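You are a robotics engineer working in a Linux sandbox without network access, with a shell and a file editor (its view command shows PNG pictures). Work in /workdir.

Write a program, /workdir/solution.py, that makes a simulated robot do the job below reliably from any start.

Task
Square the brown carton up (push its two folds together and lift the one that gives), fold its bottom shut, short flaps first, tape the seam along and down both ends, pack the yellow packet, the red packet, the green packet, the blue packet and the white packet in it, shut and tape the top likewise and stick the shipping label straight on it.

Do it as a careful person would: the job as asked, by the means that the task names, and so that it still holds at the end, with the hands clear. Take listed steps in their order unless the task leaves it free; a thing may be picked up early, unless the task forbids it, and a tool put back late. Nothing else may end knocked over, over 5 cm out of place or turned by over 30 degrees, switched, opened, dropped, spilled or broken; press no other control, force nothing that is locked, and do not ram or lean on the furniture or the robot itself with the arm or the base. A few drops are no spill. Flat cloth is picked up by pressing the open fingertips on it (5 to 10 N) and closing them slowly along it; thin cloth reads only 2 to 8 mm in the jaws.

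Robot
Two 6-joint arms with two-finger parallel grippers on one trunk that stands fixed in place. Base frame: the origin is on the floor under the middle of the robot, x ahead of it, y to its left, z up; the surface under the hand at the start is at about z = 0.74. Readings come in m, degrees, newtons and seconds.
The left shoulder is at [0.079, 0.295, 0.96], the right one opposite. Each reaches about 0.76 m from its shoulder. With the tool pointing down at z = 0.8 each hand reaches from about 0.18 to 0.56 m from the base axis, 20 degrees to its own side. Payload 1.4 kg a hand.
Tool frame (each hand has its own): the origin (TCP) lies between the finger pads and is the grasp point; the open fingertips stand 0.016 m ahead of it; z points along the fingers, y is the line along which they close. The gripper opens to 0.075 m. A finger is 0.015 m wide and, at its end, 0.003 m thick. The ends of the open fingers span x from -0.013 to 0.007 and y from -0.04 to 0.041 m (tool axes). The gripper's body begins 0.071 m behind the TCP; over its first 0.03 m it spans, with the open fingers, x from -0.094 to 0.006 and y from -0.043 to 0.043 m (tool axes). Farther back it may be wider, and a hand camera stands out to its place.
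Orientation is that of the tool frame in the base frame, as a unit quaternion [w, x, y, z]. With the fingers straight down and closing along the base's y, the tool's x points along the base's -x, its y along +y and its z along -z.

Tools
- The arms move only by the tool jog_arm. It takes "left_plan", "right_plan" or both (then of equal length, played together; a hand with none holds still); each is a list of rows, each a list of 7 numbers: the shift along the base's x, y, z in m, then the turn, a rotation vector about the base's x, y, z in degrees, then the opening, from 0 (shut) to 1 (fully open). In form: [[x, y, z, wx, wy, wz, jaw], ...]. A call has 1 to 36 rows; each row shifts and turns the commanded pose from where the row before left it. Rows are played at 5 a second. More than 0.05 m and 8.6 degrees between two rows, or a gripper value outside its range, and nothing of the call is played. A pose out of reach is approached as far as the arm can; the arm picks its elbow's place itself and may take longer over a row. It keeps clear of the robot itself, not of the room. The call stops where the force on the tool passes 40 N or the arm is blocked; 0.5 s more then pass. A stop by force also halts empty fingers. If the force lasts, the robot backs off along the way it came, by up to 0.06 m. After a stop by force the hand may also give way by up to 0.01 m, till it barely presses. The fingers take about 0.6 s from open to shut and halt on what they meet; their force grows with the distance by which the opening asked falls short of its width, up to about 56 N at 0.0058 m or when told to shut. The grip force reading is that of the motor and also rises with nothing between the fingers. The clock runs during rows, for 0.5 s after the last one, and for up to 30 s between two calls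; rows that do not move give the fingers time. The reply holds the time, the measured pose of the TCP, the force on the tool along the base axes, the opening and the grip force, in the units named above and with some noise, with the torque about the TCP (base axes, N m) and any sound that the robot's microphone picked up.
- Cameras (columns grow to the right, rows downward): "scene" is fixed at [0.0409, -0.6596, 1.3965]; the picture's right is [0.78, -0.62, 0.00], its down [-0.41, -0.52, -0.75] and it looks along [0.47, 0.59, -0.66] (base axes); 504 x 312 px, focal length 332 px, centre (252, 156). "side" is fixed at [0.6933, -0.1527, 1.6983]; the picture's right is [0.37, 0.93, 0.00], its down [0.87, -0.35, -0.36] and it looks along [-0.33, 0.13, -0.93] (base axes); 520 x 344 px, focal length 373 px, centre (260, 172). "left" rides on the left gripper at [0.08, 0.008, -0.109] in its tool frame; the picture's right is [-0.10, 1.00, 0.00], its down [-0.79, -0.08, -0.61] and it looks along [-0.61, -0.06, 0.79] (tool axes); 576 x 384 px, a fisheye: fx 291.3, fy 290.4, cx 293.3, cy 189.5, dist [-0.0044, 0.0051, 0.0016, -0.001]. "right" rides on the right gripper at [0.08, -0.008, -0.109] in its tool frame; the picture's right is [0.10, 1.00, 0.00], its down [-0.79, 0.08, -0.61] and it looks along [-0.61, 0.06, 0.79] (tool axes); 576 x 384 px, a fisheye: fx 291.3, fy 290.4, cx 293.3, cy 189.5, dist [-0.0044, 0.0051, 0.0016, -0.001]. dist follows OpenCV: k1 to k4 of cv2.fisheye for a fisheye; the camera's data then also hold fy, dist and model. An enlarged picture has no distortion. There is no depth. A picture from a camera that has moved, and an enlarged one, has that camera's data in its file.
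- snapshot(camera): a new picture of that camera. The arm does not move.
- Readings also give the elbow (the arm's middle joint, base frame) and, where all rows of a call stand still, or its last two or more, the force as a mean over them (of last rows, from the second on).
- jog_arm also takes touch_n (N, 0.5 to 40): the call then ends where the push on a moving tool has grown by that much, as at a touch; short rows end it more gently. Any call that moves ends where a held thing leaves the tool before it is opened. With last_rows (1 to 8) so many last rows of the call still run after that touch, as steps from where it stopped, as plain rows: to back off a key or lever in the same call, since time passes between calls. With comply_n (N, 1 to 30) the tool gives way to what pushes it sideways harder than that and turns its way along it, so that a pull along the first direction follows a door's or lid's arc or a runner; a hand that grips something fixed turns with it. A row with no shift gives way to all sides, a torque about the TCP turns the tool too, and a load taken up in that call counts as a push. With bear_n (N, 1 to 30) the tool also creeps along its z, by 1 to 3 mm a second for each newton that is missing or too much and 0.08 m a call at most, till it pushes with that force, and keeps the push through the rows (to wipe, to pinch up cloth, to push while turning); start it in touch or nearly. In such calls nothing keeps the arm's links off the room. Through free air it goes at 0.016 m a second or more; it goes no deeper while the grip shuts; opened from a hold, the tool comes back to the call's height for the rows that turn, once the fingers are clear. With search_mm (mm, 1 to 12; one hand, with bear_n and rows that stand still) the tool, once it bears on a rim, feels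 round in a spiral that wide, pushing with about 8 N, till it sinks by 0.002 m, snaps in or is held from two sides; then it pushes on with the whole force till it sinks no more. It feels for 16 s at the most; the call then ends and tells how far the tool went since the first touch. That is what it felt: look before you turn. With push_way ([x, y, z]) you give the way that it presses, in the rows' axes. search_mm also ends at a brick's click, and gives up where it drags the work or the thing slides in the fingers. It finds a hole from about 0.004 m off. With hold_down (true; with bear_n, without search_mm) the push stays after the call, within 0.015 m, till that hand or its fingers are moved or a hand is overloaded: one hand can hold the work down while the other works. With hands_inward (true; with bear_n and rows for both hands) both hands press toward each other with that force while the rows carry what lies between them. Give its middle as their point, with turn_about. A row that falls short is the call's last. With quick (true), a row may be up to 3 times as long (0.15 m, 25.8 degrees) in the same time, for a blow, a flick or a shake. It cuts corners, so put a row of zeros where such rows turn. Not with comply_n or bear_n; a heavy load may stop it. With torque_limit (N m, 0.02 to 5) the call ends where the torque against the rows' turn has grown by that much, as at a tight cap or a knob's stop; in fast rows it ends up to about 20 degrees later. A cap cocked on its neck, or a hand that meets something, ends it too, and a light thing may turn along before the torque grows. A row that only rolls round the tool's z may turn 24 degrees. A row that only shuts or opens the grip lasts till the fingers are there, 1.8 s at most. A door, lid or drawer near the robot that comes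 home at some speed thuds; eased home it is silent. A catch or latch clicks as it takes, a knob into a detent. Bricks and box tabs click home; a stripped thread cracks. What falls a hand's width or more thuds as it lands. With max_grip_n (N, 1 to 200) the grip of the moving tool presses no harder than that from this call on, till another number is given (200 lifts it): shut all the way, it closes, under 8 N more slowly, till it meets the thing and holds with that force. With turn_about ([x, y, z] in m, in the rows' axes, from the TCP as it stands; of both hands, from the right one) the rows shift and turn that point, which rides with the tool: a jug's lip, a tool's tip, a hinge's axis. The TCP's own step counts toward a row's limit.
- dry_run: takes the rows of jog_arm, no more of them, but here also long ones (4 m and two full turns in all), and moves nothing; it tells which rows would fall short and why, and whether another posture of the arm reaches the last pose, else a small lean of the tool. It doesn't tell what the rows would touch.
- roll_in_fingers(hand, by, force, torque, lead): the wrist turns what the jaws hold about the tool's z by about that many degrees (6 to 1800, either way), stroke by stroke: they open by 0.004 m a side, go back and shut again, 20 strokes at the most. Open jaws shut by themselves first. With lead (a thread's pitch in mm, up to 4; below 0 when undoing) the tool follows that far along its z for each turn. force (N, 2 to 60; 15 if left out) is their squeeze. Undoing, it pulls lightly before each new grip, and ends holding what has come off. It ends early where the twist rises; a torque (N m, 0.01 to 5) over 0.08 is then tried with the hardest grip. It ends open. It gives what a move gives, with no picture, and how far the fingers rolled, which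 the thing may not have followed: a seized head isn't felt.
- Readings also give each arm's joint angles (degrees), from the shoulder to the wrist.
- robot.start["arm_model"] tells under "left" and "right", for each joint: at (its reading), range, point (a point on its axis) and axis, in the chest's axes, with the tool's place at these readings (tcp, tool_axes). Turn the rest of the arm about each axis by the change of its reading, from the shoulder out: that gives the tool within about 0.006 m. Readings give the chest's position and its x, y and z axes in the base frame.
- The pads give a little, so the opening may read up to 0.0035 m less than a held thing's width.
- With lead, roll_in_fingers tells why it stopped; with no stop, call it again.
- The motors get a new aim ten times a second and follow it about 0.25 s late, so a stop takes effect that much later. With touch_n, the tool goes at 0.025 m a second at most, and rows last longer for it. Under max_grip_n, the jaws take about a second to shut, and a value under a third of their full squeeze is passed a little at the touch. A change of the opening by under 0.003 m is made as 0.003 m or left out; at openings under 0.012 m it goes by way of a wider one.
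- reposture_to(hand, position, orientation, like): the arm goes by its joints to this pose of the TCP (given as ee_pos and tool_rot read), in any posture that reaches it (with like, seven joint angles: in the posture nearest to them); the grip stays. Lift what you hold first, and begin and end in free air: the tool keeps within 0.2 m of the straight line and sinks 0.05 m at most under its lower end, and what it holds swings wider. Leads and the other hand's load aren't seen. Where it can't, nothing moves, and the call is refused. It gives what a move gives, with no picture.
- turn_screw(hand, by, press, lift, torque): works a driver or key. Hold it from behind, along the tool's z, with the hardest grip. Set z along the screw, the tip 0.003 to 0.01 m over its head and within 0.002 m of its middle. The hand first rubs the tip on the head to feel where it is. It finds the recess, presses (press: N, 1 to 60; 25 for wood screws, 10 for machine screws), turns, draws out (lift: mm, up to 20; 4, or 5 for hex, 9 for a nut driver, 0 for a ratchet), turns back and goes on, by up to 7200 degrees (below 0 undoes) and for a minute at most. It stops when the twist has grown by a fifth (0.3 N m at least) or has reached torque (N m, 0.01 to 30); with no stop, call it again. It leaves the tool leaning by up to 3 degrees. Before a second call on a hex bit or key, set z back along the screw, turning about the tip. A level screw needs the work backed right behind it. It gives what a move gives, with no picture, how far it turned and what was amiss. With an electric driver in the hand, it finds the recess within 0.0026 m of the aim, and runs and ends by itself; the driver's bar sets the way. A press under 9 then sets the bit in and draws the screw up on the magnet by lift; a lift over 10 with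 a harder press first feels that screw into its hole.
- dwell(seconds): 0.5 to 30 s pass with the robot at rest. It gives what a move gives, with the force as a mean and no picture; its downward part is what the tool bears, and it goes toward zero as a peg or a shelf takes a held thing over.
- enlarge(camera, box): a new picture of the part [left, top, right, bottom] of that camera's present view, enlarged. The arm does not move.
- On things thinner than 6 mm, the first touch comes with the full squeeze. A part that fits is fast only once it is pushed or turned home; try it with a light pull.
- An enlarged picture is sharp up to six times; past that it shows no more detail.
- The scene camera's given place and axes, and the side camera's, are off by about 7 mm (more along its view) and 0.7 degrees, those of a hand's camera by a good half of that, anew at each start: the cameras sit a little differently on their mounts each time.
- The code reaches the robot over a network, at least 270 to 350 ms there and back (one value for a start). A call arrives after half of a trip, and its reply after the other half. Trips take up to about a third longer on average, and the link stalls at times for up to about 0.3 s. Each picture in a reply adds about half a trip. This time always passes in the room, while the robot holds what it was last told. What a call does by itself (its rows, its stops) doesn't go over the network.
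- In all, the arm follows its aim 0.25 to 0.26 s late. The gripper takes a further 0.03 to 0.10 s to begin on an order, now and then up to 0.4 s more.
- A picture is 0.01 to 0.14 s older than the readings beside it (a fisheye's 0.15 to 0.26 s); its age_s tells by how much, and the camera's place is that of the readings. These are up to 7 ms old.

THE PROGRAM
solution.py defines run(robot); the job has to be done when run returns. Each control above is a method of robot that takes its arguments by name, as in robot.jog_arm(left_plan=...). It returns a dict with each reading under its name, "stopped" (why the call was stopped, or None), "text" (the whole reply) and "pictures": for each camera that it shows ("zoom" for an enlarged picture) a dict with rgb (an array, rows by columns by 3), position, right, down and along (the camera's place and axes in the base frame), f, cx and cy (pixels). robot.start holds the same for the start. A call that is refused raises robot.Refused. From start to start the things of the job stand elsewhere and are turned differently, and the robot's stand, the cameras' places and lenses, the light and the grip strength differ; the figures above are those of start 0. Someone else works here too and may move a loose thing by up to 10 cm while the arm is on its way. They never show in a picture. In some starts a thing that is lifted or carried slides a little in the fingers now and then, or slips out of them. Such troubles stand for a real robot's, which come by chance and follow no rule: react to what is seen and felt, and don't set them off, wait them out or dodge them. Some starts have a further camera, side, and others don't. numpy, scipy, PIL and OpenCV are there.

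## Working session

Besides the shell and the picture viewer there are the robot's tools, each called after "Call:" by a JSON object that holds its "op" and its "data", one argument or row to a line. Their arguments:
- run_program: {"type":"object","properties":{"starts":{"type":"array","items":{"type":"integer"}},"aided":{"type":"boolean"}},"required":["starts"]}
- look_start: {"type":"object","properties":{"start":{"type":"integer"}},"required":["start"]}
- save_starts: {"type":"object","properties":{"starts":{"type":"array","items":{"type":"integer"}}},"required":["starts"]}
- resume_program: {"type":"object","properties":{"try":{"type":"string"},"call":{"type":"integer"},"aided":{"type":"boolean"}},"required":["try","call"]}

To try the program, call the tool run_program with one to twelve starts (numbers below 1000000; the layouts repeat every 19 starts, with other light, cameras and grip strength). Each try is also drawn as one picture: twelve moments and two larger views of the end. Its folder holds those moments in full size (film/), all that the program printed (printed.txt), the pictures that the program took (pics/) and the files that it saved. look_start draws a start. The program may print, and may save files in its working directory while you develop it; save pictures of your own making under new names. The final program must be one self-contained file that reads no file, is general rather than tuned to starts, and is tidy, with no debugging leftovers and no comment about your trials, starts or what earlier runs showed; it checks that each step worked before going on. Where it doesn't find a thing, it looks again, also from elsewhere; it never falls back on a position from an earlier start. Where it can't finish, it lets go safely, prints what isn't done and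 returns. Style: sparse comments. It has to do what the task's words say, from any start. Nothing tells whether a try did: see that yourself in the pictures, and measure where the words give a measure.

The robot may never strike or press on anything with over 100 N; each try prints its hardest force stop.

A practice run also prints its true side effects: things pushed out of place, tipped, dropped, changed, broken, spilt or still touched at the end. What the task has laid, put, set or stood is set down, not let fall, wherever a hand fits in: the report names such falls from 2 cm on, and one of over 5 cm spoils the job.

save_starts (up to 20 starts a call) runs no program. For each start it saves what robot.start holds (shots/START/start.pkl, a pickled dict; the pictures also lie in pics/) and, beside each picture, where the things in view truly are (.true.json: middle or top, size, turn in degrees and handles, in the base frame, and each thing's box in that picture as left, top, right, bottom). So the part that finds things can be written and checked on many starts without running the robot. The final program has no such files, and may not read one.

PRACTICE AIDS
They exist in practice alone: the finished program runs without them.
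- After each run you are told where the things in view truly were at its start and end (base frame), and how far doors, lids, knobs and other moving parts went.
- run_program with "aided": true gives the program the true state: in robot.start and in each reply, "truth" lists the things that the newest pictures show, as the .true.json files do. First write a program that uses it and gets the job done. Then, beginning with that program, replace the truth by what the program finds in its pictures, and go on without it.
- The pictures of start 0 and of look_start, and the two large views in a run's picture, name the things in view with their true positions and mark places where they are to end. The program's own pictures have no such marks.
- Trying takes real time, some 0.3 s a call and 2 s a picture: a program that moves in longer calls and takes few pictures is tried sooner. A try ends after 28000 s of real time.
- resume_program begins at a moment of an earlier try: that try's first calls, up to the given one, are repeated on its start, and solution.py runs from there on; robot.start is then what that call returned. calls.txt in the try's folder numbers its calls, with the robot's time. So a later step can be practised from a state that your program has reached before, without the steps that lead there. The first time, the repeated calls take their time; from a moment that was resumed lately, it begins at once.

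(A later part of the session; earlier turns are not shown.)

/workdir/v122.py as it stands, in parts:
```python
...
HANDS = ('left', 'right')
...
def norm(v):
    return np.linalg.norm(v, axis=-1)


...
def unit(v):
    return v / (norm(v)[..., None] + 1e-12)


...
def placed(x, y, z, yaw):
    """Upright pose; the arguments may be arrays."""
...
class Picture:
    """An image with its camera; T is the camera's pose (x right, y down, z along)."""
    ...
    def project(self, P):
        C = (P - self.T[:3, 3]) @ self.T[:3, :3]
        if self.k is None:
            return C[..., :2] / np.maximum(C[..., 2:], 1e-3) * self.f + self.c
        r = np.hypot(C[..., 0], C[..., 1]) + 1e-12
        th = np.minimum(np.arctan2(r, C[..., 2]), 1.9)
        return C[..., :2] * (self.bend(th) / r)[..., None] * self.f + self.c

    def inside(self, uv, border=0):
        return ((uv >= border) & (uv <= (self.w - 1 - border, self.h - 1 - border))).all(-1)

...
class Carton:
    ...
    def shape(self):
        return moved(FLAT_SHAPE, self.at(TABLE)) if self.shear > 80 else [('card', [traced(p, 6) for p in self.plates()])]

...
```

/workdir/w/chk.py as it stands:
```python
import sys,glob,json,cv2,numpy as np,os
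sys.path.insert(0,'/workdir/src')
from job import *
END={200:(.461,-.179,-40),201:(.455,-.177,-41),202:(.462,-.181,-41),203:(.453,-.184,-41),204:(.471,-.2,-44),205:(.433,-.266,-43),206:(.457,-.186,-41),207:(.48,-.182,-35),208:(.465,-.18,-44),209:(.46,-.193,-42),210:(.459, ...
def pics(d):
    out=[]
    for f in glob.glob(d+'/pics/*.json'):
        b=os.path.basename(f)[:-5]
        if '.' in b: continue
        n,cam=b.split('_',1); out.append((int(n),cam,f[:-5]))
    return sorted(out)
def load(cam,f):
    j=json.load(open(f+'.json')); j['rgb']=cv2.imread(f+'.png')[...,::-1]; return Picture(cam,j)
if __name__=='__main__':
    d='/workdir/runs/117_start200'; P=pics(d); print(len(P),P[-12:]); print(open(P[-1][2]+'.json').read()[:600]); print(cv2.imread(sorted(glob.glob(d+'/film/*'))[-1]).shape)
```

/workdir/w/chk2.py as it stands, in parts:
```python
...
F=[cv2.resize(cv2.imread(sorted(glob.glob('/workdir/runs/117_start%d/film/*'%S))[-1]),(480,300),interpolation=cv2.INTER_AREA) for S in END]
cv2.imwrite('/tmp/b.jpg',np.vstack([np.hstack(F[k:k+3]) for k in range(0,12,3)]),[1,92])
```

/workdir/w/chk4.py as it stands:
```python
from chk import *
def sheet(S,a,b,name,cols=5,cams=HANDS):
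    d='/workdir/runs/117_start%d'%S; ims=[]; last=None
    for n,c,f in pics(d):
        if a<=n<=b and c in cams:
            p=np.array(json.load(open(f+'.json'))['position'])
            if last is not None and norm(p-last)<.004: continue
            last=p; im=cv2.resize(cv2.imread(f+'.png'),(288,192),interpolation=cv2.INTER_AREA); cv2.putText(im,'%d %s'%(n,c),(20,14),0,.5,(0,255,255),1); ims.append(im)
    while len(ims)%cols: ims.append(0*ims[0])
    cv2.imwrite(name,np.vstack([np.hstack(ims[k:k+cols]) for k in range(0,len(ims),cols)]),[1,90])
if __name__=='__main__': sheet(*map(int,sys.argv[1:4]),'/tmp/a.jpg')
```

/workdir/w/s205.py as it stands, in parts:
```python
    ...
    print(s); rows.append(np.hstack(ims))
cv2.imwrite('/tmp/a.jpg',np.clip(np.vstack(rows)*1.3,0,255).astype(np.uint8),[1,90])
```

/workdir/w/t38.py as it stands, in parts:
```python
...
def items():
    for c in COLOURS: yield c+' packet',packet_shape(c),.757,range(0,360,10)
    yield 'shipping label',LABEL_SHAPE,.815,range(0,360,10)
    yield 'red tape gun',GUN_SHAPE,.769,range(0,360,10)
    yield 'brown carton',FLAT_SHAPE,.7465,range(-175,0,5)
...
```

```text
truly, at the start (base frame, m): brown carton middle [0.452, -0.197, 0.742], turned -81.0 degrees; yellow packet middle [0.281, 0.019, 0.757], turned 164.0 degrees; brown carton inside top [0.408, -0.205, 0.828], turned -81.0 degrees; red packet middle [0.317, 0.161, 0.757], turned -106.0 degrees; green packet middle [0.43, 0.013, 0.757], turned -40.0 degrees; blue packet middle [0.451, 0.133, 0.757], turned -14.0 degrees; white packet middle [0.605, -0.12, 0.757], turned -80.0 degrees; shipping label middle [0.638, 0.049, 0.815], turned -97.0 degrees; brown carton left bottom flap middle [0.357, -0.177, 0.749], turned to 0.0 degrees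 (shut 90.0, open 0.0); brown carton front bottom flap middle [0.359, -0.213, 0.742], turned to 0.0 degrees (shut 90.0, open 0.0); brown carton left wall middle [0.446, -0.163, 0.749], turned to 2.0 degrees (shut 90.0, open 0.0); brown carton back bottom flap middle [0.387, -0.38, 0.752], turned to 0.0 degrees (shut 90.0, open 0.0); brown carton left top flap middle [0.535, -0.148, 0.749], turned to 0.0 degrees (shut 90.0, open 0.0); brown carton back wall middle [0.479, -0.365, 0.752], turned to 178.0 degrees (shut 90.0, open 0.0); brown carton front top flap middle [0.544, -0.182, 0.742], turned to 0.0 degrees (shut 90.0, open 0.0); black pommel middle [0.493, 0.398, 0.754], turned 180.0 degrees
truly, at the end (base frame, m): brown carton middle [0.516, -0.116, 0.792], turned -41.0 degrees; yellow packet middle [0.531, -0.196, 0.764], turned 137.0 degrees; brown carton inside top [0.458, -0.181, 0.748], turned -41.0 degrees; red packet middle [0.489, -0.244, 0.764], turned 139.0 degrees; green packet middle [0.46, -0.131, 0.764], turned 137.0 degrees; blue packet middle [0.414, -0.179, 0.764], turned 139.0 degrees; white packet middle [0.471, -0.189, 0.798], turned -41.0 degrees; shipping label middle [0.43, -0.217, 0.845], turned -131.0 degrees; red tape gun middle [0.415, -0.567, 0.769], turned 4.0 degrees; brown carton back wall middle [0.406, -0.251, 0.792], turned to 92.3 degrees (shut 90.0, open 0.0); plunger middle [0.493, 0.53, 0.786], turned -90.0 degrees; guide bush middle [0.493, 0.46, 0.749], turned -90.0 degrees; brown carton back top flap middle [0.434, -0.219, 0.843], turned to 90.1 degrees (shut 90.0, open 0.0); black pommel middle [0.493, 0.398, 0.754], turned 180.0 degrees; plunger middle [0.573, 0.53, 0.786], turned -90.0 degrees; guide bush middle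 [0.573, 0.46, 0.749], turned -90.0 degrees
truly, parts that move: brown carton left bottom flap turns from 90 (shut) to 0 (open) degrees: 0 at the start, 0 to 123 on the way, 89.7 at the end; brown carton front bottom flap turns from 90 (shut) to 0 (open) degrees: 0 at the start, -1.5 to 90.3 on the way, 90 at the end; brown carton left wall turns from 90 (shut) to 0 (open) degrees: 2 at the start, 2 to 135 on the way, 87.7 at the end; brown carton back bottom flap turns from 90 (shut) to 0 (open) degrees: 0 at the start, -8.5 to 90.3 on the way, 90 at the end; brown carton left top flap turns from 90 (shut) to 0 (open) degrees: 0 at the start, 0 to 109.6 on the way, 89.9 at the end; brown carton back wall turns from 90 (shut) to 0 (open) degrees: 178 at the start, 45 to 178 on the way, 92.3 at the end; brown carton front top flap turns from 90 (shut) to 0 (open) degrees: 0 at the start, -8.5 to 90.3 on the way, 90.2 at the end; brown carton back top flap turns from 90 (shut) to 0 (open) degrees: 0 at the start, -2.9 to 90.3 on the way, 90.1 at the end
making room: the white packet has slipped
packing the yellow packet: the yellow packet has slipped

start 216: the program ran to its end; ended at 1952 s after 979 calls; force stops 0; side effects: none; picture: runs/123_start216/film.png
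truly, at the start (base frame, m): brown carton middle [0.281, -0.166, 0.742], turned -94.0 degrees; yellow packet middle [0.199, 0.052, 0.757], turned 10.0 degrees; brown carton inside top [0.236, -0.163, 0.828], turned -94.0 degrees; red packet middle [0.342, 0.185, 0.757], turned 63.0 degrees; green packet middle [0.321, 0.049, 0.757], turned 26.0 degrees; blue packet middle [0.206, 0.214, 0.757], turned -143.0 degrees; white packet middle [0.481, -0.099, 0.757], turned -91.0 degrees; shipping label middle [0.53, 0.044, 0.815], turned -59.0 degrees; brown carton left wall middle [0.283, -0.131, 0.749], turned to 2.0 degrees (shut 90.0, open 0.0); brown carton left top flap middle [0.373, -0.137, 0.749], turned to 0.0 degrees (shut 90.0, open 0.0); brown carton front top flap middle [0.374, -0.172, 0.742], turned to 0.0 degrees (shut 90.0, open 0.0); brown carton left bottom flap middle [0.193, -0.124, 0.749], turned to 0.0 degrees (shut 90.0, open 0.0); brown carton front bottom flap middle [0.187, -0.159, 0.742], turned to 0.0 degrees (shut 90.0, open 0.0); brown carton back wall middle [0.269, -0.335, 0.752], turned to 178.0 degrees (shut 90.0, open 0.0); brown carton back top flap middle [0.362, -0.342, 0.752], turned to 0.0 degrees (shut 90.0, open 0.0); brown carton back bottom flap middle [0.175, -0.329, 0.752], turned to 0.0 degrees (shut 90.0, open 0.0)
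truly, at the end (base frame, m): brown carton middle [0.43, -0.187, 0.792], turned -40.0 degrees; yellow packet middle [0.443, -0.269, 0.764], turned -40.0 degrees; red packet middle [0.405, -0.32, 0.764], turned -41.0 degrees; green packet middle [0.369, -0.205, 0.764], turned 140.0 degrees; blue packet middle [0.326, -0.253, 0.764], turned 140.0 degrees; white packet middle [0.388, -0.265, 0.798], turned 140.0 degrees; shipping label middle [0.401, -0.22, 0.845], turned -130.0 degrees; brown carton back top flap middle [0.346, -0.287, 0.843], turned to 90.1 degrees (shut 90.0, open 0.0); red tape gun middle [0.298, -0.551, 0.769], turned 9.0 degrees; brown carton back wall middle [0.318, -0.32, 0.792], turned to 90.2 degrees (shut 90.0, open 0.0); plunger middle [0.393, 0.53, 0.786], turned -90.0 degrees; guide bush middle [0.393, 0.46, 0.749], turned -90.0 degrees; black pommel middle [0.393, 0.398, 0.754], turned 180.0 degrees; brown carton left top flap middle [0.314, -0.203, 0.839], turned to 89.8 degrees (shut 90.0, open 0.0); plunger middle [0.473, 0.53, 0.786], turned -90.0 degrees; guide bush middle [0.473, 0.46, 0.749], turned -90.0 degrees
truly, parts that move: brown carton left wall turns from 90 (shut) to 0 (open) degrees: 2 at the start, 2 to 135 on the way, 89.8 at the end; brown carton left top flap turns from 90 (shut) to 0 (open) degrees: 0 at the start, 0 to 107.2 on the way, 89.8 at the end; brown carton front top flap turns from 90 (shut) to 0 (open) degrees: 0 at the start, -7.7 to 90.3 on the way, 90.1 at the end; brown carton left bottom flap turns from 90 (shut) to 0 (open) degrees: 0 at the start, 0 to 114.3 on the way, 89.7 at the end; brown carton front bottom flap turns from 90 (shut) to 0 (open) degrees: 0 at the start, -1.5 to 90.3 on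 the way, 90 at the end; brown carton back wall turns from 90 (shut) to 0 (open) degrees: 178 at the start, 45 to 178 on the way, 90.2 at the end; brown carton back top flap turns from 90 (shut) to 0 (open) degrees: 0 at the start, -1.6 to 90.3 on the way, 90.1 at the end; brown carton back bottom flap turns from 90 (shut) to 0 (open) degrees: 0 at the start, -11.1 to 90.3 on the way, 90 at the end
packing the yellow packet: there was no place to hand the yellow packet over
packing the yellow packet: the yellow packet has slipped
packing the white packet: the white packet has moved

start 217: the program ran to its end; ended at 1930 s after 1021 calls; force stops 0; side effects: none; picture: runs/123_start217/film.png
truly, at the start (base frame, m): brown carton middle [0.35, -0.062, 0.742], turned -88.0 degrees; yellow packet middle [0.24, 0.153, 0.757], turned 110.0 degrees; brown carton inside top [0.305, -0.064, 0.828], turned -88.0 degrees; red packet middle [0.259, 0.277, 0.757], turned 118.0 degrees; green packet middle [0.428, 0.183, 0.757], turned -59.0 degrees; blue packet middle [0.414, 0.3, 0.757], turned 162.0 degrees; white packet middle [0.58, 0.033, 0.757], turned -71.0 degrees; shipping label middle [0.604, 0.193, 0.815], turned -100.0 degrees; red tape gun middle [0.397, -0.432, 0.769], turned 0.0 degrees; brown carton right bottom flap middle [0.268, -0.271, 0.745], turned to -0.0 degrees (shut 90.0, open 0.0); brown carton back bottom flap middle [0.263, -0.236, 0.752], turned to 0.0 degrees (shut 90.0, open 0.0); brown carton back wall middle [0.356, -0.232, 0.752], turned to 178.0 degrees (shut 90.0, open 0.0); brown carton right top flap middle [0.448, -0.264, 0.745], turned to -0.0 degrees (shut 90.0, open 0.0); brown carton back top flap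 middle [0.45, -0.229, 0.752], turned to 0.0 degrees (shut 90.0, open 0.0); black pommel middle [0.443, 0.548, 0.754], turned -180.0 degrees; brown carton left bottom flap middle [0.258, -0.031, 0.749], turned to 0.0 degrees (shut 90.0, open 0.0)
truly, at the end (base frame, m): brown carton middle [0.534, -0.14, 0.792], turned -45.0 degrees; yellow packet middle [0.537, -0.218, 0.764], turned -44.0 degrees; brown carton inside top [0.472, -0.201, 0.748], turned -45.0 degrees; red packet middle [0.49, -0.264, 0.764], turned 134.0 degrees; green packet middle [0.466, -0.149, 0.764], turned -45.0 degrees; blue packet middle [0.419, -0.195, 0.764], turned -45.0 degrees; white packet middle [0.473, -0.207, 0.798], turned 135.0 degrees; shipping label middle [0.441, -0.235, 0.845], turned -136.0 degrees; red tape gun middle [0.391, -0.432, 0.769], turned 1.0 degrees; black pommel middle [0.443, 0.548, 0.754], turned -180.0 degrees; brown carton back wall middle [0.412, -0.264, 0.792], turned to 91.1 degrees (shut 90.0, open 0.0); brown carton back top flap middle [0.443, -0.234, 0.843], turned to 90.1 degrees (shut 90.0, open 0.0); guide bush middle [0.443, 0.61, 0.749], turned -90.0 degrees; black pommel middle [0.523, 0.548, 0.754], turned -180.0 degrees; plunger middle [0.443, 0.68, 0.786], turned -90.0 degrees; brown carton right top flap middle [0.528, -0.258, 0.839], turned to 89.9 degrees (shut 90.0, open 0.0)
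truly, parts that move: brown carton right bottom flap turns from 90 (shut) to 0 (open) degrees: -0 at the start, -0 to 118.4 on the way, 89.7 at the end; brown carton back bottom flap turns from 90 (shut) to 0 (open) degrees: 0 at the start, -8.5 to 90.3 on the way, 90 at the end; brown carton back wall turns from 90 (shut) to 0 (open) degrees: 178 at the start, 45 to 178 on the way, 91.1 at the end; brown carton right top flap turns from 90 (shut) to 0 (open) degrees: -0 at the start, -0 to 106 on the way, 89.9 at the end; brown carton back top flap turns from 90 (shut) to 0 (open) degrees: 0 at the start, -0.9 to 90.3 on the way, 90.1 at the end; brown carton left bottom flap turns from 90 (shut) to 0 (open) degrees: 0 at the start, 0 to 111.9 on the way, 89.7 at the end; brown carton left wall turns from 90 (shut) to 0 (open) degrees: 2 at the start, 2 to 135 on the way, 88.9 at the end; brown carton left top flap turns from 90 (shut) to 0 (open) degrees: 0 at the start, 0 to 105.8 on the way, 89.9 at the end
packing the yellow packet: right hand out of reach, approached as far as the arm can: row 1 (row 1: the arm would meet the robot's body; short by 0.008 m and 0.0 degrees)
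sticking the label on: the label is not on the carton

start 218: the program ran to its end; ended at 2018 s after 1164 calls; force stops 0; side effects: none; picture: runs/123_start218/film.png
truly, at the start (base frame, m): brown carton middle [0.348, -0.108, 0.742], turned -79.0 degrees; yellow packet middle [0.282, 0.106, 0.757], turned -69.0 degrees; brown carton inside top [0.305, -0.117, 0.828], turned -79.0 degrees; red packet middle [0.283, 0.23, 0.757], turned -49.0 degrees; green packet middle [0.412, 0.115, 0.757], turned 154.0 degrees; blue packet middle [0.394, 0.293, 0.757], turned -76.0 degrees; white packet middle [0.529, -0.028, 0.757], turned -70.0 degrees; shipping label middle [0.544, 0.173, 0.815], turned -101.0 degrees; brown carton left bottom flap middle [0.253, -0.091, 0.749], turned to 0.0 degrees (shut 90.0, open 0.0); brown carton front bottom flap middle [0.256, -0.126, 0.742], turned to 0.0 degrees (shut 90.0, open 0.0); brown carton left wall middle [0.342, -0.074, 0.749], turned to 2.0 degrees (shut 90.0, open 0.0); brown carton left top flap middle [0.43, -0.056, 0.749], turned to 0.0 degrees (shut 90.0, open 0.0); brown carton front top flap middle [0.44, -0.09, 0.742], turned to 0.0 degrees (shut 90.0, open 0.0); brown carton back bottom flap middle [0.289, -0.293, 0.752], turned to 0.0 degrees (shut 90.0, open 0.0); label feeder middle [0.569, 0.168, 0.777], turned -101.0 degrees; brown carton back wall middle [0.381, -0.275, 0.752], turned to 178.0 degrees (shut 90.0, open 0.0)
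truly, at the end (base frame, m): brown carton middle [0.514, -0.123, 0.792], turned -43.0 degrees; yellow packet middle [0.527, -0.2, 0.764], turned 139.0 degrees; brown carton inside top [0.456, -0.187, 0.748], turned -43.0 degrees; red packet middle [0.483, -0.25, 0.764], turned -42.0 degrees; green packet middle [0.454, -0.137, 0.764], turned -41.0 degrees; blue packet middle [0.411, -0.186, 0.772], turned 140.0 degrees; white packet middle [0.475, -0.184, 0.805], turned 135.0 degrees; shipping label middle [0.428, -0.22, 0.845], turned -132.0 degrees; black pommel middle [0.443, 0.498, 0.754], turned 180.0 degrees; guide bush middle [0.443, 0.56, 0.749], turned -90.0 degrees; brown carton back wall middle [0.397, -0.251, 0.792], turned to 90.1 degrees (shut 90.0, open 0.0); red tape gun middle [0.486, -0.497, 0.769], turned 1.0 degrees; brown carton back top flap middle [0.426, -0.219, 0.843], turned to 90.2 degrees (shut 90.0, open 0.0); plunger middle [0.443, 0.63, 0.786], turned -90.0 degrees; black pommel middle [0.523, 0.498, 0.754], turned 180.0 degrees; guide bush middle [0.523, 0.56, 0.749], turned -90.0 degrees
truly, parts that move: brown carton left bottom flap turns from 90 (shut) to 0 (open) degrees: 0 at the start, 0 to 117.2 on the way, 89.7 at the end; brown carton front bottom flap turns from 90 (shut) to 0 (open) degrees: 0 at the start, 0 to 90.3 on the way, 90 at the end; brown carton left wall turns from 90 (shut) to 0 (open) degrees: 2 at the start, 2 to 135 on the way, 89.9 at the end; brown carton left top flap turns from 90 (shut) to 0 (open) degrees: 0 at the start, 0 to 113.1 on the way, 89.9 at the end; brown carton front top flap turns from 90 (shut) to 0 (open) degrees: 0 at the start, -8.3 to 90.3 on the way, 90.1 at the end; brown carton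 back bottom flap turns from 90 (shut) to 0 (open) degrees: 0 at the start, -10.7 to 90.3 on the way, 90 at the end; brown carton back wall turns from 90 (shut) to 0 (open) degrees: 178 at the start, 45 to 178 on the way, 90.1 at the end; brown carton back top flap turns from 90 (shut) to 0 (open) degrees: 0 at the start, -1.2 to 90.3 on the way, 90.2 at the end
packing the blue packet: stopped in row 5 (right hand): the held thing left the tool; the commanded pose is now the measured one
packing the blue packet: the blue packet is not in the fingers

start 219: the program ran to its end; ended at 1847 s after 1026 calls; force stops 0; side effects: none; picture: runs/123_start219/film.png
truly, at the start (base frame, m): brown carton middle [0.392, -0.066, 0.742], turned -72.0 degrees; yellow packet middle [0.336, 0.105, 0.757], turned -1.0 degrees; brown carton inside top [0.349, -0.079, 0.828], turned -72.0 degrees; red packet middle [0.393, 0.21, 0.757], turned -61.0 degrees; green packet middle [0.54, 0.125, 0.757], turned 115.0 degrees; blue packet middle [0.556, 0.329, 0.757], turned 123.0 degrees; white packet middle [0.61, -0.027, 0.757], turned -96.0 degrees; shipping label middle [0.709, 0.185, 0.815], turned -72.0 degrees; brown carton back bottom flap middle [0.354, -0.256, 0.752], turned to 0.0 degrees (shut 90.0, open 0.0); red tape gun middle [0.509, -0.399, 0.769], turned -2.0 degrees; brown carton back wall middle [0.444, -0.227, 0.752], turned to 178.0 degrees (shut 90.0, open 0.0); brown carton left wall middle [0.381, -0.032, 0.749], turned to 2.0 degrees (shut 90.0, open 0.0); brown carton left top flap middle [0.467, -0.005, 0.749], turned to 0.0 degrees (shut 90.0, open 0.0); brown carton left bottom flap middle [0.295, -0.06, 0.749], turned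 to 0.0 degrees (shut 90.0, open 0.0); brown carton front bottom flap middle [0.302, -0.094, 0.742], turned to 0.0 degrees (shut 90.0, open 0.0); brown carton back top flap middle [0.533, -0.199, 0.752], turned to 0.0 degrees (shut 90.0, open 0.0)
truly, at the end (base frame, m): brown carton middle [0.513, -0.123, 0.792], turned -41.0 degrees; yellow packet middle [0.529, -0.205, 0.764], turned 140.0 degrees; brown carton inside top [0.456, -0.189, 0.748], turned -41.0 degrees; red packet middle [0.488, -0.256, 0.764], turned -41.0 degrees; green packet middle [0.455, -0.143, 0.764], turned -40.0 degrees; blue packet middle [0.413, -0.194, 0.764], turned -39.0 degrees; white packet middle [0.465, -0.197, 0.798], turned -39.0 degrees; shipping label middle [0.436, -0.227, 0.846], turned -129.0 degrees; brown carton back wall middle [0.404, -0.258, 0.792], turned to 91.9 degrees (shut 90.0, open 0.0); brown carton back top flap middle [0.432, -0.225, 0.843], turned to 90.1 degrees (shut 90.0, open 0.0); red tape gun middle [0.505, -0.4, 0.769], turned -2.0 degrees; black pommel middle [0.543, 0.548, 0.754], turned 180.0 degrees; brown carton right top flap middle [0.517, -0.243, 0.839], turned to 89.9 degrees (shut 90.0, open 0.0); brown carton back bottom flap middle [0.432, -0.225, 0.742], turned to 90.0 degrees (shut 90.0, open 0.0); guide bush middle [0.543, 0.61, 0.749], turned -90.0 degrees; brown carton left top flap middle [0.399, -0.138, 0.839], turned to 89.9 degrees (shut 90.0, open 0.0)
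truly, parts that move: brown carton back bottom flap turns from 90 (shut) to 0 (open) degrees: 0 at the start, -8 to 90.3 on the way, 90 at the end; brown carton back wall turns from 90 (shut) to 0 (open) degrees: 178 at the start, 45 to 178 on the way, 91.9 at the end; brown carton left wall turns from 90 (shut) to 0 (open) degrees: 2 at the start, 2 to 135 on the way, 88.1 at the end; brown carton left top flap turns from 90 (shut) to 0 (open) degrees: 0 at the start, 0 to 118.3 on the way, 89.9 at the end; brown carton left bottom flap turns from 90 (shut) to 0 (open) degrees: 0 at the start, 0 to 117.4 on the way, 89.7 at the end; brown carton front bottom flap turns from 90 (shut) to 0 (open) degrees: 0 at the start, -0.5 to 90.3 on the way, 90 at the end; brown carton back top flap turns from 90 (shut) to 0 (open) degrees: 0 at the start, -1.4 to 90.3 on the way, 90.1 at the end; brown carton front top flap turns from 90 (shut) to 0 (open) degrees: 0 at the start, -8.1 to 90.3 on the way, 90.1 at the end
making room: the yellow packet has moved
making room: the white packet has slipped

start 220: the program ran to its end; ended at 2086 s after 1076 calls; force stops 0; side effects: none; picture: runs/123_start220/film.png
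truly, at the start (base frame, m): brown carton middle [0.386, -0.099, 0.742], turned -52.0 degrees; yellow packet middle [0.337, 0.125, 0.757], turned -91.0 degrees; brown carton inside top [0.351, -0.127, 0.828], turned -52.0 degrees; red packet middle [0.309, 0.215, 0.757], turned 1.0 degrees; green packet middle [0.448, 0.207, 0.757], turned -173.0 degrees; blue packet middle [0.463, 0.1, 0.757], turned -59.0 degrees; white packet middle [0.601, 0.008, 0.757], turned -82.0 degrees; shipping label middle [0.59, 0.187, 0.815], turned -75.0 degrees; brown carton left bottom flap middle [0.294, -0.127, 0.749], turned to 0.0 degrees (shut 90.0, open 0.0); brown carton left wall middle [0.364, -0.072, 0.749], turned to 2.0 degrees (shut 90.0, open 0.0); brown carton front bottom flap middle [0.313, -0.157, 0.742], turned to 0.0 degrees (shut 90.0, open 0.0); brown carton left top flap middle [0.435, -0.016, 0.749], turned to 0.0 degrees (shut 90.0, open 0.0); brown carton front top flap middle [0.46, -0.041, 0.742], turned to 0.0 degrees (shut 90.0, open 0.0); brown carton back bottom flap middle [0.418, -0.291, 0.752], turned to 0.0 degrees (shut 90.0, open 0.0); brown carton back wall middle [0.491, -0.233, 0.752], turned to 178.0 degrees (shut 90.0, open 0.0); brown carton back top flap middle [0.565, -0.174, 0.752], turned to 0.0 degrees (shut 90.0, open 0.0)
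truly, at the end (base frame, m): brown carton middle [0.512, -0.113, 0.792], turned -41.0 degrees; yellow packet middle [0.532, -0.202, 0.764], turned 140.0 degrees; brown carton inside top [0.456, -0.179, 0.748], turned -41.0 degrees; red packet middle [0.489, -0.251, 0.764], turned 140.0 degrees; green packet middle [0.456, -0.137, 0.764], turned -39.0 degrees; blue packet middle [0.415, -0.188, 0.764], turned 141.0 degrees; white packet middle [0.47, -0.195, 0.798], turned 141.0 degrees; shipping label middle [0.43, -0.216, 0.845], turned -131.0 degrees; red tape gun middle [0.451, -0.461, 0.769], turned -13.0 degrees; black pommel middle [0.493, 0.498, 0.754], turned 180.0 degrees; brown carton back wall middle [0.404, -0.249, 0.792], turned to 92.3 degrees (shut 90.0, open 0.0); brown carton back top flap middle [0.432, -0.216, 0.843], turned to 90.1 degrees (shut 90.0, open 0.0); guide bush middle [0.493, 0.56, 0.749], turned -90.0 degrees; plunger middle [0.493, 0.63, 0.786], turned -90.0 degrees; brown carton right top flap middle [0.516, -0.234, 0.839], turned to 89.9 degrees (shut 90.0, open 0.0); black pommel middle [0.573, 0.498, 0.754], turned 180.0 degrees
truly, parts that move: brown carton left bottom flap turns from 90 (shut) to 0 (open) degrees: 0 at the start, 0 to 122.7 on the way, 89.7 at the end; brown carton left wall turns from 90 (shut) to 0 (open) degrees: 2 at the start, 2 to 135 on the way, 87.7 at the end; brown carton front bottom flap turns from 90 (shut) to 0 (open) degrees: 0 at the start, 0 to 90.3 on the way, 90 at the end; brown carton left top flap turns from 90 (shut) to 0 (open) degrees: 0 at the start, 0 to 116.4 on the way, 89.9 at the end; brown carton front top flap turns from 90 (shut) to 0 (open) degrees: 0 at the start, -8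 to 90.3 on the way, 90.2 at the end; brown carton back bottom flap turns from 90 (shut) to 0 (open) degrees: 0 at the start, -7.7 to 90.3 on the way, 90 at the end; brown carton back wall turns from 90 (shut) to 0 (open) degrees: 178 at the start, 45 to 178 on the way, 92.3 at the end; brown carton back top flap turns from 90 (shut) to 0 (open) degrees: 0 at the start, -2.3 to 90.3 on the way, 90.1 at the end
making room: stopped in row 3 (left hand): the held thing left the tool; the commanded pose is now the measured one
squaring the carton: the carton does not give
packing the blue packet: the blue packet has moved

start 221: the program ran to its end; ended at 1659 s after 868 calls; force stops 0; side effects: none; picture: runs/123_start221/film.png
truly, at the start (base frame, m): brown carton middle [0.331, -0.112, 0.742], turned -69.0 degrees; yellow packet middle [0.237, 0.094, 0.757], turned -118.0 degrees; brown carton inside top [0.289, -0.128, 0.828], turned -69.0 degrees; red packet middle [0.251, 0.258, 0.757], turned -127.0 degrees; green packet middle [0.381, 0.134, 0.757], turned -98.0 degrees; blue packet middle [0.445, 0.249, 0.757], turned -7.0 degrees; white packet middle [0.458, 0.118, 0.757], turned -93.0 degrees; shipping label middle [0.6, 0.171, 0.815], turned -116.0 degrees; brown carton left wall middle [0.318, -0.08, 0.749], turned to 2.0 degrees (shut 90.0, open 0.0); brown carton left bottom flap middle [0.234, -0.112, 0.749], turned to 0.0 degrees (shut 90.0, open 0.0); brown carton front bottom flap middle [0.243, -0.146, 0.742], turned to 0.0 degrees (shut 90.0, open 0.0); brown carton left top flap middle [0.402, -0.047, 0.749], turned to 0.0 degrees (shut 90.0, open 0.0); brown carton front top flap middle [0.418, -0.079, 0.742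], turned to 0.0 degrees (shut 90.0, open 0.0); brown carton back wall middle [0.392, -0.271, 0.752], turned to 178.0 degrees (shut 90.0, open 0.0); brown carton back bottom flap middle [0.304, -0.305, 0.752], turned to 0.0 degrees (shut 90.0, open 0.0); label feeder middle [0.623, 0.16, 0.777], turned -116.0 degrees
truly, at the end (base frame, m): brown carton middle [0.512, -0.125, 0.792], turned -41.0 degrees; yellow packet middle [0.522, -0.201, 0.764], turned 140.0 degrees; brown carton inside top [0.455, -0.191, 0.748], turned -41.0 degrees; red packet middle [0.478, -0.248, 0.764], turned 140.0 degrees; green packet middle [0.441, -0.133, 0.764], turned 141.0 degrees; blue packet middle [0.403, -0.186, 0.764], turned 139.0 degrees; white packet middle [0.456, -0.192, 0.798], turned -40.0 degrees; shipping label middle [0.427, -0.228, 0.845], turned -131.0 degrees; red tape gun middle [0.423, -0.488, 0.769], turned 5.0 degrees; black pommel middle [0.443, 0.498, 0.754], turned -180.0 degrees; guide bush middle [0.443, 0.56, 0.749], turned -90.0 degrees; brown carton back wall middle [0.401, -0.258, 0.792], turned to 91.0 degrees (shut 90.0, open 0.0); brown carton back top flap middle [0.429, -0.226, 0.843], turned to 90.1 degrees (shut 90.0, open 0.0); plunger middle [0.443, 0.63, 0.786], turned -90.0 degrees; black pommel middle [0.523, 0.498, 0.754], turned -180.0 degrees; guide bush middle [0.523, 0.56, 0.749], turned -90.0 degrees
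truly, parts that move: brown carton left wall turns from 90 (shut) to 0 (open) degrees: 2 at the start, 2 to 135 on the way, 89 at the end; brown carton left bottom flap turns from 90 (shut) to 0 (open) degrees: 0 at the start, 0 to 115.6 on the way, 89.7 at the end; brown carton front bottom flap turns from 90 (shut) to 0 (open) degrees: 0 at the start, -0.5 to 90.3 on the way, 90 at the end; brown carton left top flap turns from 90 (shut) to 0 (open) degrees: 0 at the start, 0 to 105.8 on the way, 89.9 at the end; brown carton front top flap turns from 90 (shut) to 0 (open) degrees: 0 at the start, -8.2 to 90.3 on the way, 90.1 at the end; brown carton back wall turns from 90 (shut) to 0 (open) degrees: 178 at the start, 45 to 178 on the way, 91 at the end; brown carton back bottom flap turns from 90 (shut) to 0 (open) degrees: 0 at the start, -8.4 to 90.3 on the way, 90 at the end; brown carton back top flap turns from 90 (shut) to 0 (open) degrees: 0 at the start, -2.5 to 90.3 on the way, 90.1 at the end
packing the yellow packet: the yellow packet has moved

start 222: the program ran to its end; ended at 1725 s after 947 calls; force stops 0; side effects: none; picture: runs/123_start222/film.png
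truly, at the start (base frame, m): brown carton middle [0.36, -0.137, 0.742], turned -99.0 degrees; yellow packet middle [0.298, 0.08, 0.757], turned -147.0 degrees; brown carton inside top [0.316, -0.13, 0.828], turned -99.0 degrees; red packet middle [0.28, 0.185, 0.757], turned -19.0 degrees; green packet middle [0.424, 0.063, 0.757], turned -55.0 degrees; blue packet middle [0.51, 0.239, 0.757], turned 91.0 degrees; white packet middle [0.578, -0.065, 0.757], turned -101.0 degrees; shipping label middle [0.54, 0.11, 0.815], turned -94.0 degrees; brown carton left bottom flap middle [0.277, -0.088, 0.749], turned to 0.0 degrees (shut 90.0, open 0.0); brown carton front bottom flap middle [0.268, -0.123, 0.742], turned to 0.0 degrees (shut 90.0, open 0.0); brown carton left wall middle [0.366, -0.102, 0.749], turned to 2.0 degrees (shut 90.0, open 0.0); brown carton left top flap middle [0.455, -0.116, 0.749], turned to 0.0 degrees (shut 90.0, open 0.0); brown carton front top flap middle [0.453, -0.151, 0.742], turned to 0.0 degrees (shut 90.0, open 0.0); brown carton back bottom flap middle [0.242, -0.291, 0.752], turned to 0.0 degrees (shut 90.0, open 0.0); brown carton back wall middle [0.335, -0.305, 0.752], turned to 178.0 degrees (shut 90.0, open 0.0); brown carton back top flap middle [0.427, -0.319, 0.752], turned to 0.0 degrees (shut 90.0, open 0.0)
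truly, at the end (base frame, m): brown carton middle [0.509, -0.122, 0.792], turned -40.0 degrees; yellow packet middle [0.527, -0.2, 0.764], turned 140.0 degrees; red packet middle [0.484, -0.247, 0.764], turned -40.0 degrees; green packet middle [0.451, -0.139, 0.764], turned 141.0 degrees; blue packet middle [0.409, -0.185, 0.764], turned 140.0 degrees; white packet middle [0.464, -0.192, 0.798], turned -39.0 degrees; shipping label middle [0.436, -0.226, 0.845], turned -130.0 degrees; red tape gun middle [0.405, -0.508, 0.769], turned 2.0 degrees; black pommel middle [0.443, 0.448, 0.754], turned 180.0 degrees; guide bush middle [0.443, 0.51, 0.749], turned -90.0 degrees; plunger middle [0.443, 0.58, 0.786], turned -90.0 degrees; brown carton back wall middle [0.402, -0.259, 0.792], turned to 92.3 degrees (shut 90.0, open 0.0); brown carton back top flap middle [0.43, -0.226, 0.843], turned to 90.1 degrees (shut 90.0, open 0.0); black pommel middle [0.523, 0.448, 0.754], turned 180.0 degrees; guide bush middle [0.523, 0.51, 0.749], turned -90.0 degrees; plunger middle [0.523, 0.58, 0.786], turned -90.0 degrees
truly, parts that move: brown carton left bottom flap turns from 90 (shut) to 0 (open) degrees: 0 at the start, 0 to 116.9 on the way, 89.7 at the end; brown carton front bottom flap turns from 90 (shut) to 0 (open) degrees: 0 at the start, -1.5 to 90.3 on the way, 90 at the end; brown carton left wall turns from 90 (shut) to 0 (open) degrees: 2 at the start, 2 to 135 on the way, 87.7 at the end; brown carton left top flap turns from 90 (shut) to 0 (open) degrees: 0 at the start, 0 to 105.7 on the way, 89.9 at the end; brown carton front top flap turns from 90 (shut) to 0 (open) degrees: 0 at the start, -7.6 to 90.3 on the way, 90.1 at the end; brown carton back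 bottom flap turns from 90 (shut) to 0 (open) degrees: 0 at the start, -8.2 to 90.3 on the way, 90 at the end; brown carton back wall turns from 90 (shut) to 0 (open) degrees: 178 at the start, 45 to 178 on the way, 92.3 at the end; brown carton back top flap turns from 90 (shut) to 0 (open) degrees: 0 at the start, -1.6 to 90.3 on the way, 90.1 at the end

start 223: the program ran to its end; ended at 1615 s after 800 calls; force stops 0; side effects: none; picture: runs/123_start223/film.png
truly, at the start (base frame, m): brown carton middle [0.366, -0.123, 0.742], turned -99.0 degrees; yellow packet middle [0.327, 0.085, 0.757], turned 3.0 degrees; brown carton inside top [0.322, -0.116, 0.828], turned -99.0 degrees; red packet middle [0.303, 0.182, 0.757], turned 53.0 degrees; green packet middle [0.449, 0.051, 0.757], turned 174.0 degrees; blue packet middle [0.423, 0.161, 0.757], turned -93.0 degrees; white packet middle [0.573, -0.182, 0.757], turned 64.0 degrees; shipping label middle [0.63, 0.108, 0.815], turned -70.0 degrees; brown carton left bottom flap middle [0.283, -0.074, 0.749], turned to 0.0 degrees (shut 90.0, open 0.0); brown carton left wall middle [0.372, -0.088, 0.749], turned to 2.0 degrees (shut 90.0, open 0.0); brown carton front bottom flap middle [0.273, -0.108, 0.742], turned to 0.0 degrees (shut 90.0, open 0.0); brown carton left top flap middle [0.46, -0.102, 0.749], turned to 0.0 degrees (shut 90.0, open 0.0); brown carton front top flap middle [0.459, -0.137, 0.742], turned to 0.0 degrees (shut 90.0, open 0.0); brown carton back bottom flap middle [0.247, -0.276, 0.752], turned to 0.0 degrees (shut 90.0, open 0.0); brown carton back wall middle [0.34, -0.291, 0.752], turned to 178.0 degrees (shut 90.0, open 0.0); brown carton right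 bottom flap middle [0.246, -0.311, 0.745], turned to -0.0 degrees (shut 90.0, open 0.0)
truly, at the end (base frame, m): brown carton middle [0.534, -0.139, 0.792], turned -44.0 degrees; yellow packet middle [0.545, -0.221, 0.764], turned -44.0 degrees; red packet middle [0.498, -0.267, 0.764], turned -44.0 degrees; green packet middle [0.475, -0.156, 0.764], turned -44.0 degrees; blue packet middle [0.427, -0.201, 0.764], turned -43.0 degrees; white packet middle [0.482, -0.209, 0.798], turned 137.0 degrees; shipping label middle [0.449, -0.244, 0.846], turned -134.0 degrees; red tape gun middle [0.439, -0.498, 0.769], turned 6.0 degrees; brown carton back wall middle [0.419, -0.269, 0.792], turned to 92.2 degrees (shut 90.0, open 0.0); brown carton back top flap middle [0.449, -0.238, 0.843], turned to 90.1 degrees (shut 90.0, open 0.0); black pommel middle [0.493, 0.448, 0.754], turned 180.0 degrees; guide bush middle [0.493, 0.51, 0.749], turned -90.0 degrees; plunger middle [0.493, 0.58, 0.786], turned -90.0 degrees; brown carton left top flap middle [0.42, -0.149, 0.839], turned to 89.9 degrees (shut 90.0, open 0.0); brown carton back bottom flap middle [0.449, -0.238, 0.742], turned to 90.0 degrees (shut 90.0, open 0.0); black pommel middle [0.573, 0.448, 0.754], turned 180.0 degrees
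truly, parts that move: brown carton left bottom flap turns from 90 (shut) to 0 (open) degrees: 0 at the start, 0 to 118.5 on the way, 89.7 at the end; brown carton left wall turns from 90 (shut) to 0 (open) degrees: 2 at the start, 2 to 135 on the way, 87.8 at the end; brown carton front bottom flap turns from 90 (shut) to 0 (open) degrees: 0 at the start, -1.5 to 90.3 on the way, 90 at the end; brown carton left top flap turns from 90 (shut) to 0 (open) degrees: 0 at the start, 0 to 105.6 on the way, 89.9 at the end; brown carton front top flap turns from 90 (shut) to 0 (open) degrees: 0 at the start, -8.4 to 90.3 on the way, 90.1 at the end; brown carton back bottom flap turns from 90 (shut) to 0 (open) degrees: 0 at the start, -7.5 to 90.3 on the way, 90 at the end; brown carton back wall turns from 90 (shut) to 0 (open) degrees: 178 at the start, 45 to 178 on the way, 92.2 at the end; brown carton right bottom flap turns from 90 (shut) to 0 (open) degrees: -0 at the start, -0 to 118.6 on the way, 89.7 at the end
```

```bash
cd /workdir/w
cat > chk6.py <<'E'
from chk import *
END={212:(.455,-.1805,-41),213:(.463,-.181,-41),214:(.4645,-.1905,-39),215:(.461,-.1835,-41),216:(.374,-.2535,-40),217:(.473,-.202,-45),218:(.4555,-.187,-43),219:(.4585,-.1905,-41),220:(.458,-.181,-41),221:(.4565,-.1915,-41),222:(.4555,-.1905,-40),223:(.4765,-.204,-44)}
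def rect(p,o,u,v,W,H):
    s,t=np.meshgrid(np.linspace(-1,1,W),np.linspace(-1,1,H)); uv=p.project(o+s[...,None]*u+t[...,None]*v).astype(np.float32)
    im=cv2.remap(p.rgb,uv[...,0],uv[...,1],cv2.INTER_CUBIC).astype(np.float32); m=np.median(im[H//3:2*H//3,W//3:2*W//3].max(-1))
    return np.clip(im*min(170/max(m,1),3),0,255).astype(np.uint8)
if __name__=='__main__':
  rows=[]
  for S,(x,y,yaw) in END.items():
    d='/workdir/runs/123_start%d'%S; P=pics(d); last=P[-1][0]; C=placed(x,y,.792,yaw); ax,ay=C[:3,0],C[:3,1]
    L=[(n,load(c,f)) for n,c,f in P if n>last-200 and c in HANDS]
    held=max(n for n,p in L if p.name=='right' and p.T[2,2]>.25)
    L=[(n,p) for n,p in L if n>held]
    j=json.load(open(d+'/pics/000_scene.json')); j['rgb']=cv2.resize(cv2.imread(sorted(glob.glob(d+'/film/*'))[-1]),cv2.imread(d+'/pics/000_scene.png').shape[1::-1])[...,::-1]
    sc=[(0,Picture('scene',j))]
    row=[]
    for nrm,o,u,v in((-ax,C[:3,3]-.124*ax,-.115*ay,-.075*Z),(ax,C[:3,3]+.124*ax,.115*ay,-.075*Z),(Z,C[:3,3]+.05*Z,.16*ax,-.11*ay)):
        def w(p):
            e=p.T[:3,3]-o; return (unit(e)@nrm)/norm(e)**.5*p.inside(p.project(np.array([o+v,o-v,o]))).mean()**3
        cand=[t for t in L if t[0]>last-45] if nrm is Z else L+sc
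        n,p=max(cand,key=lambda t:w(t[1])); im=rect(p,o,u,v,240,162); cv2.putText(im,'%d #%d %.2f'%(S,n,unit(p.T[:3,3]-o)@nrm),(2,12),0,.45,(255,255,0),1); row.append(im)
    rows.append(np.hstack(row))
  cv2.imwrite('/tmp/a.jpg',np.hstack([np.vstack(rows[:6]),np.vstack(rows[6:])])[...,::-1],[1,93])
  F=[cv2.resize(cv2.imread(sorted(glob.glob('/workdir/runs/123_start%d/film/*'%S))[-1]),(480,300),interpolation=cv2.INTER_AREA) for S in END]
  cv2.imwrite('/tmp/b.jpg',np.vstack([np.hstack(F[k:k+3]) for k in range(0,12,3)]),[1,92])
E
python3 chk6.py
```

```text
(no output)
```

View /tmp/a.jpg

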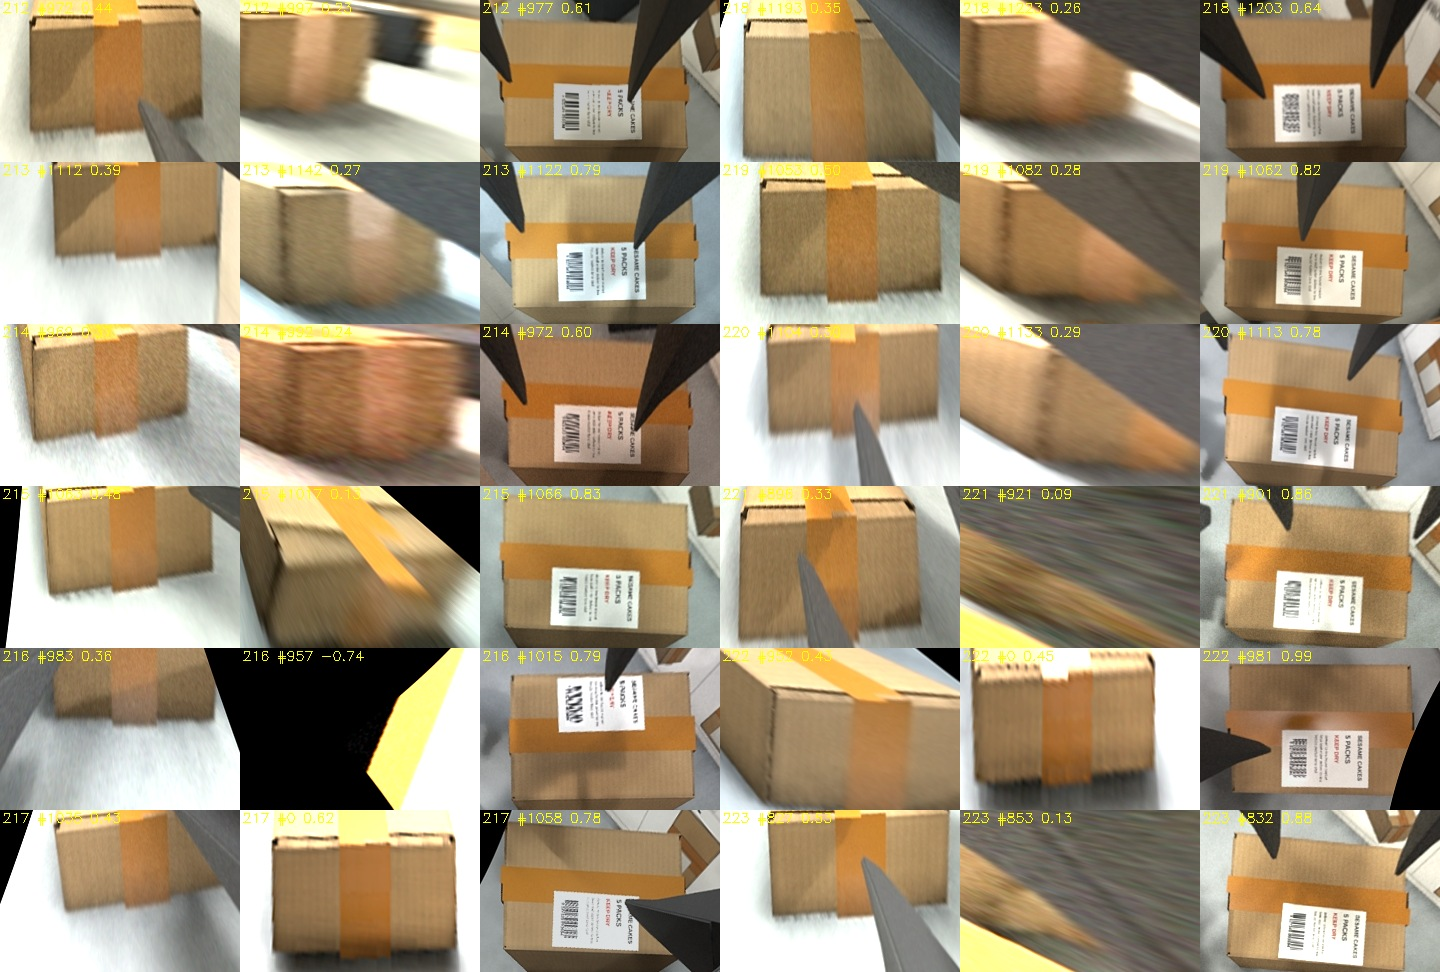

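View /tmp/b.jpg

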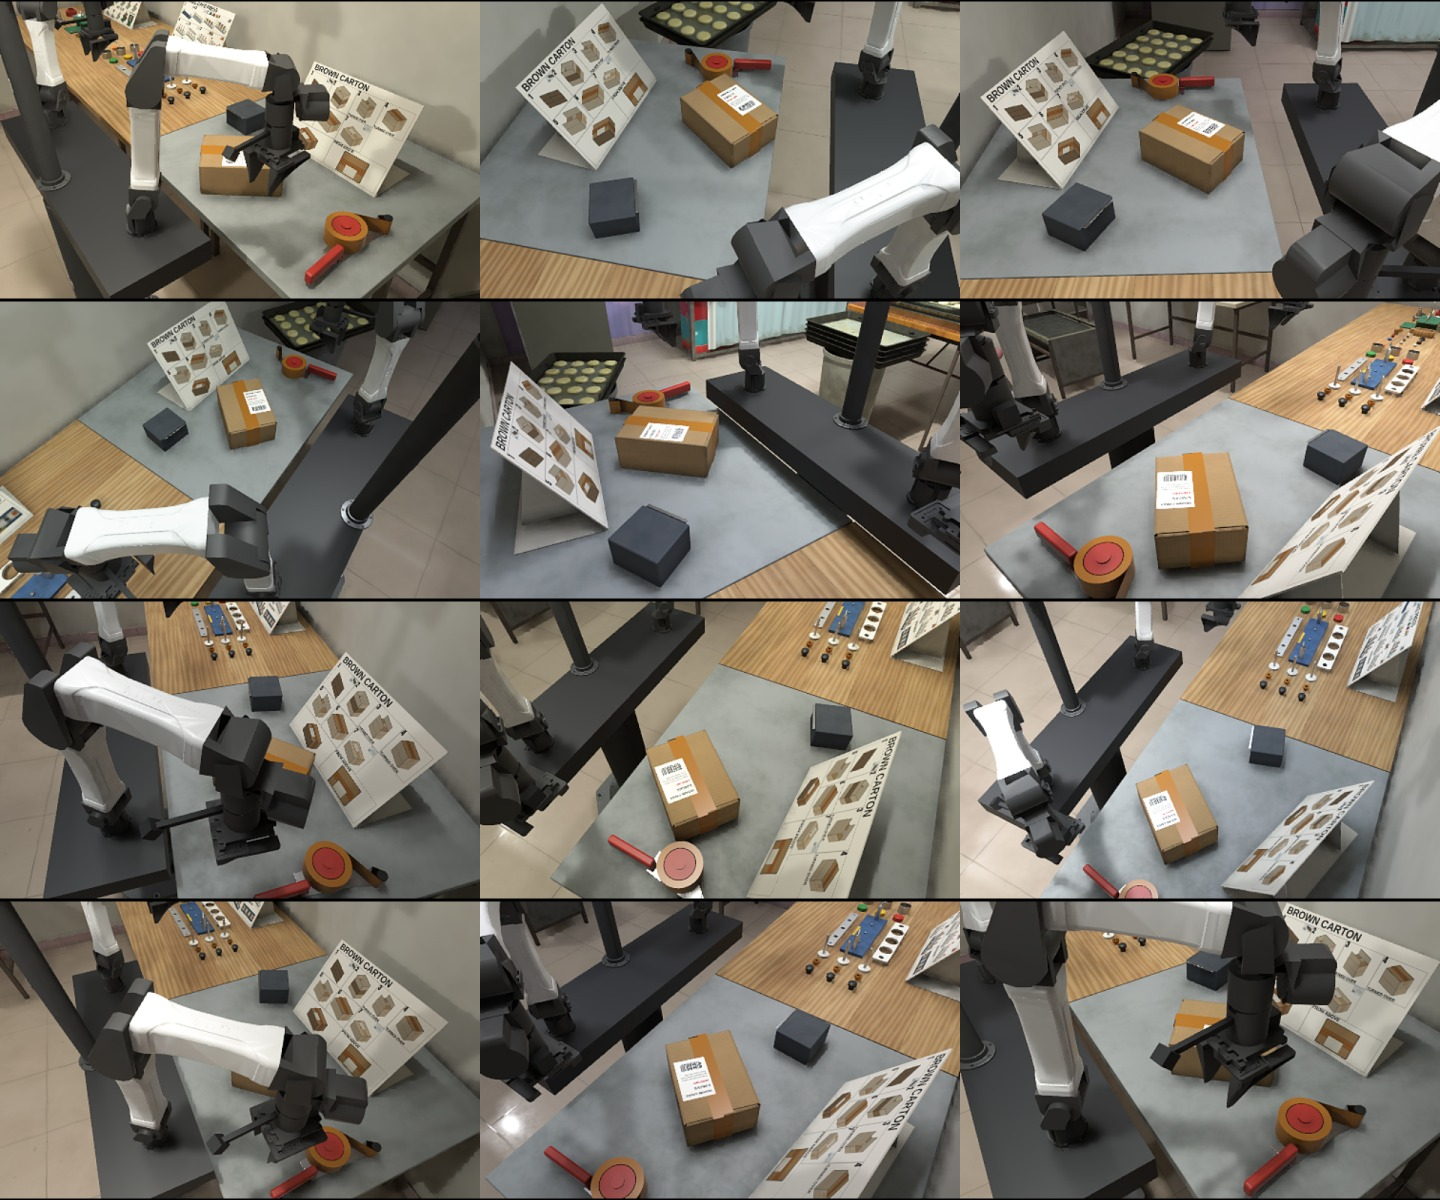

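```bash
cd /workdir/w; cmp ../solution.py ../runs/123_start217/solution.py && echo "tested file in place"; sed -i 's/117_start/123_start/' chk4.py; python3 chk4.py 990 1060
```

```text
tested file in placeTraceback (most recent call last):
  File "/workdir/w/chk4.py", line 11, in <module>
    if __name__=='__main__': sheet(*map(int,sys.argv[1:4]),'/tmp/a.jpg')
                             ~~~~~^^^^^^^^^^^^^^^^^^^^^^^^^^^^^^^^^^^^^^
TypeError: sheet() missing 1 required positional argument: 'name'
```

View /tmp/a.jpg

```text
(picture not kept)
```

```bash
cd /workdir/w; python3 chk4.py 217 980 1060
```

```text
(no output)
```

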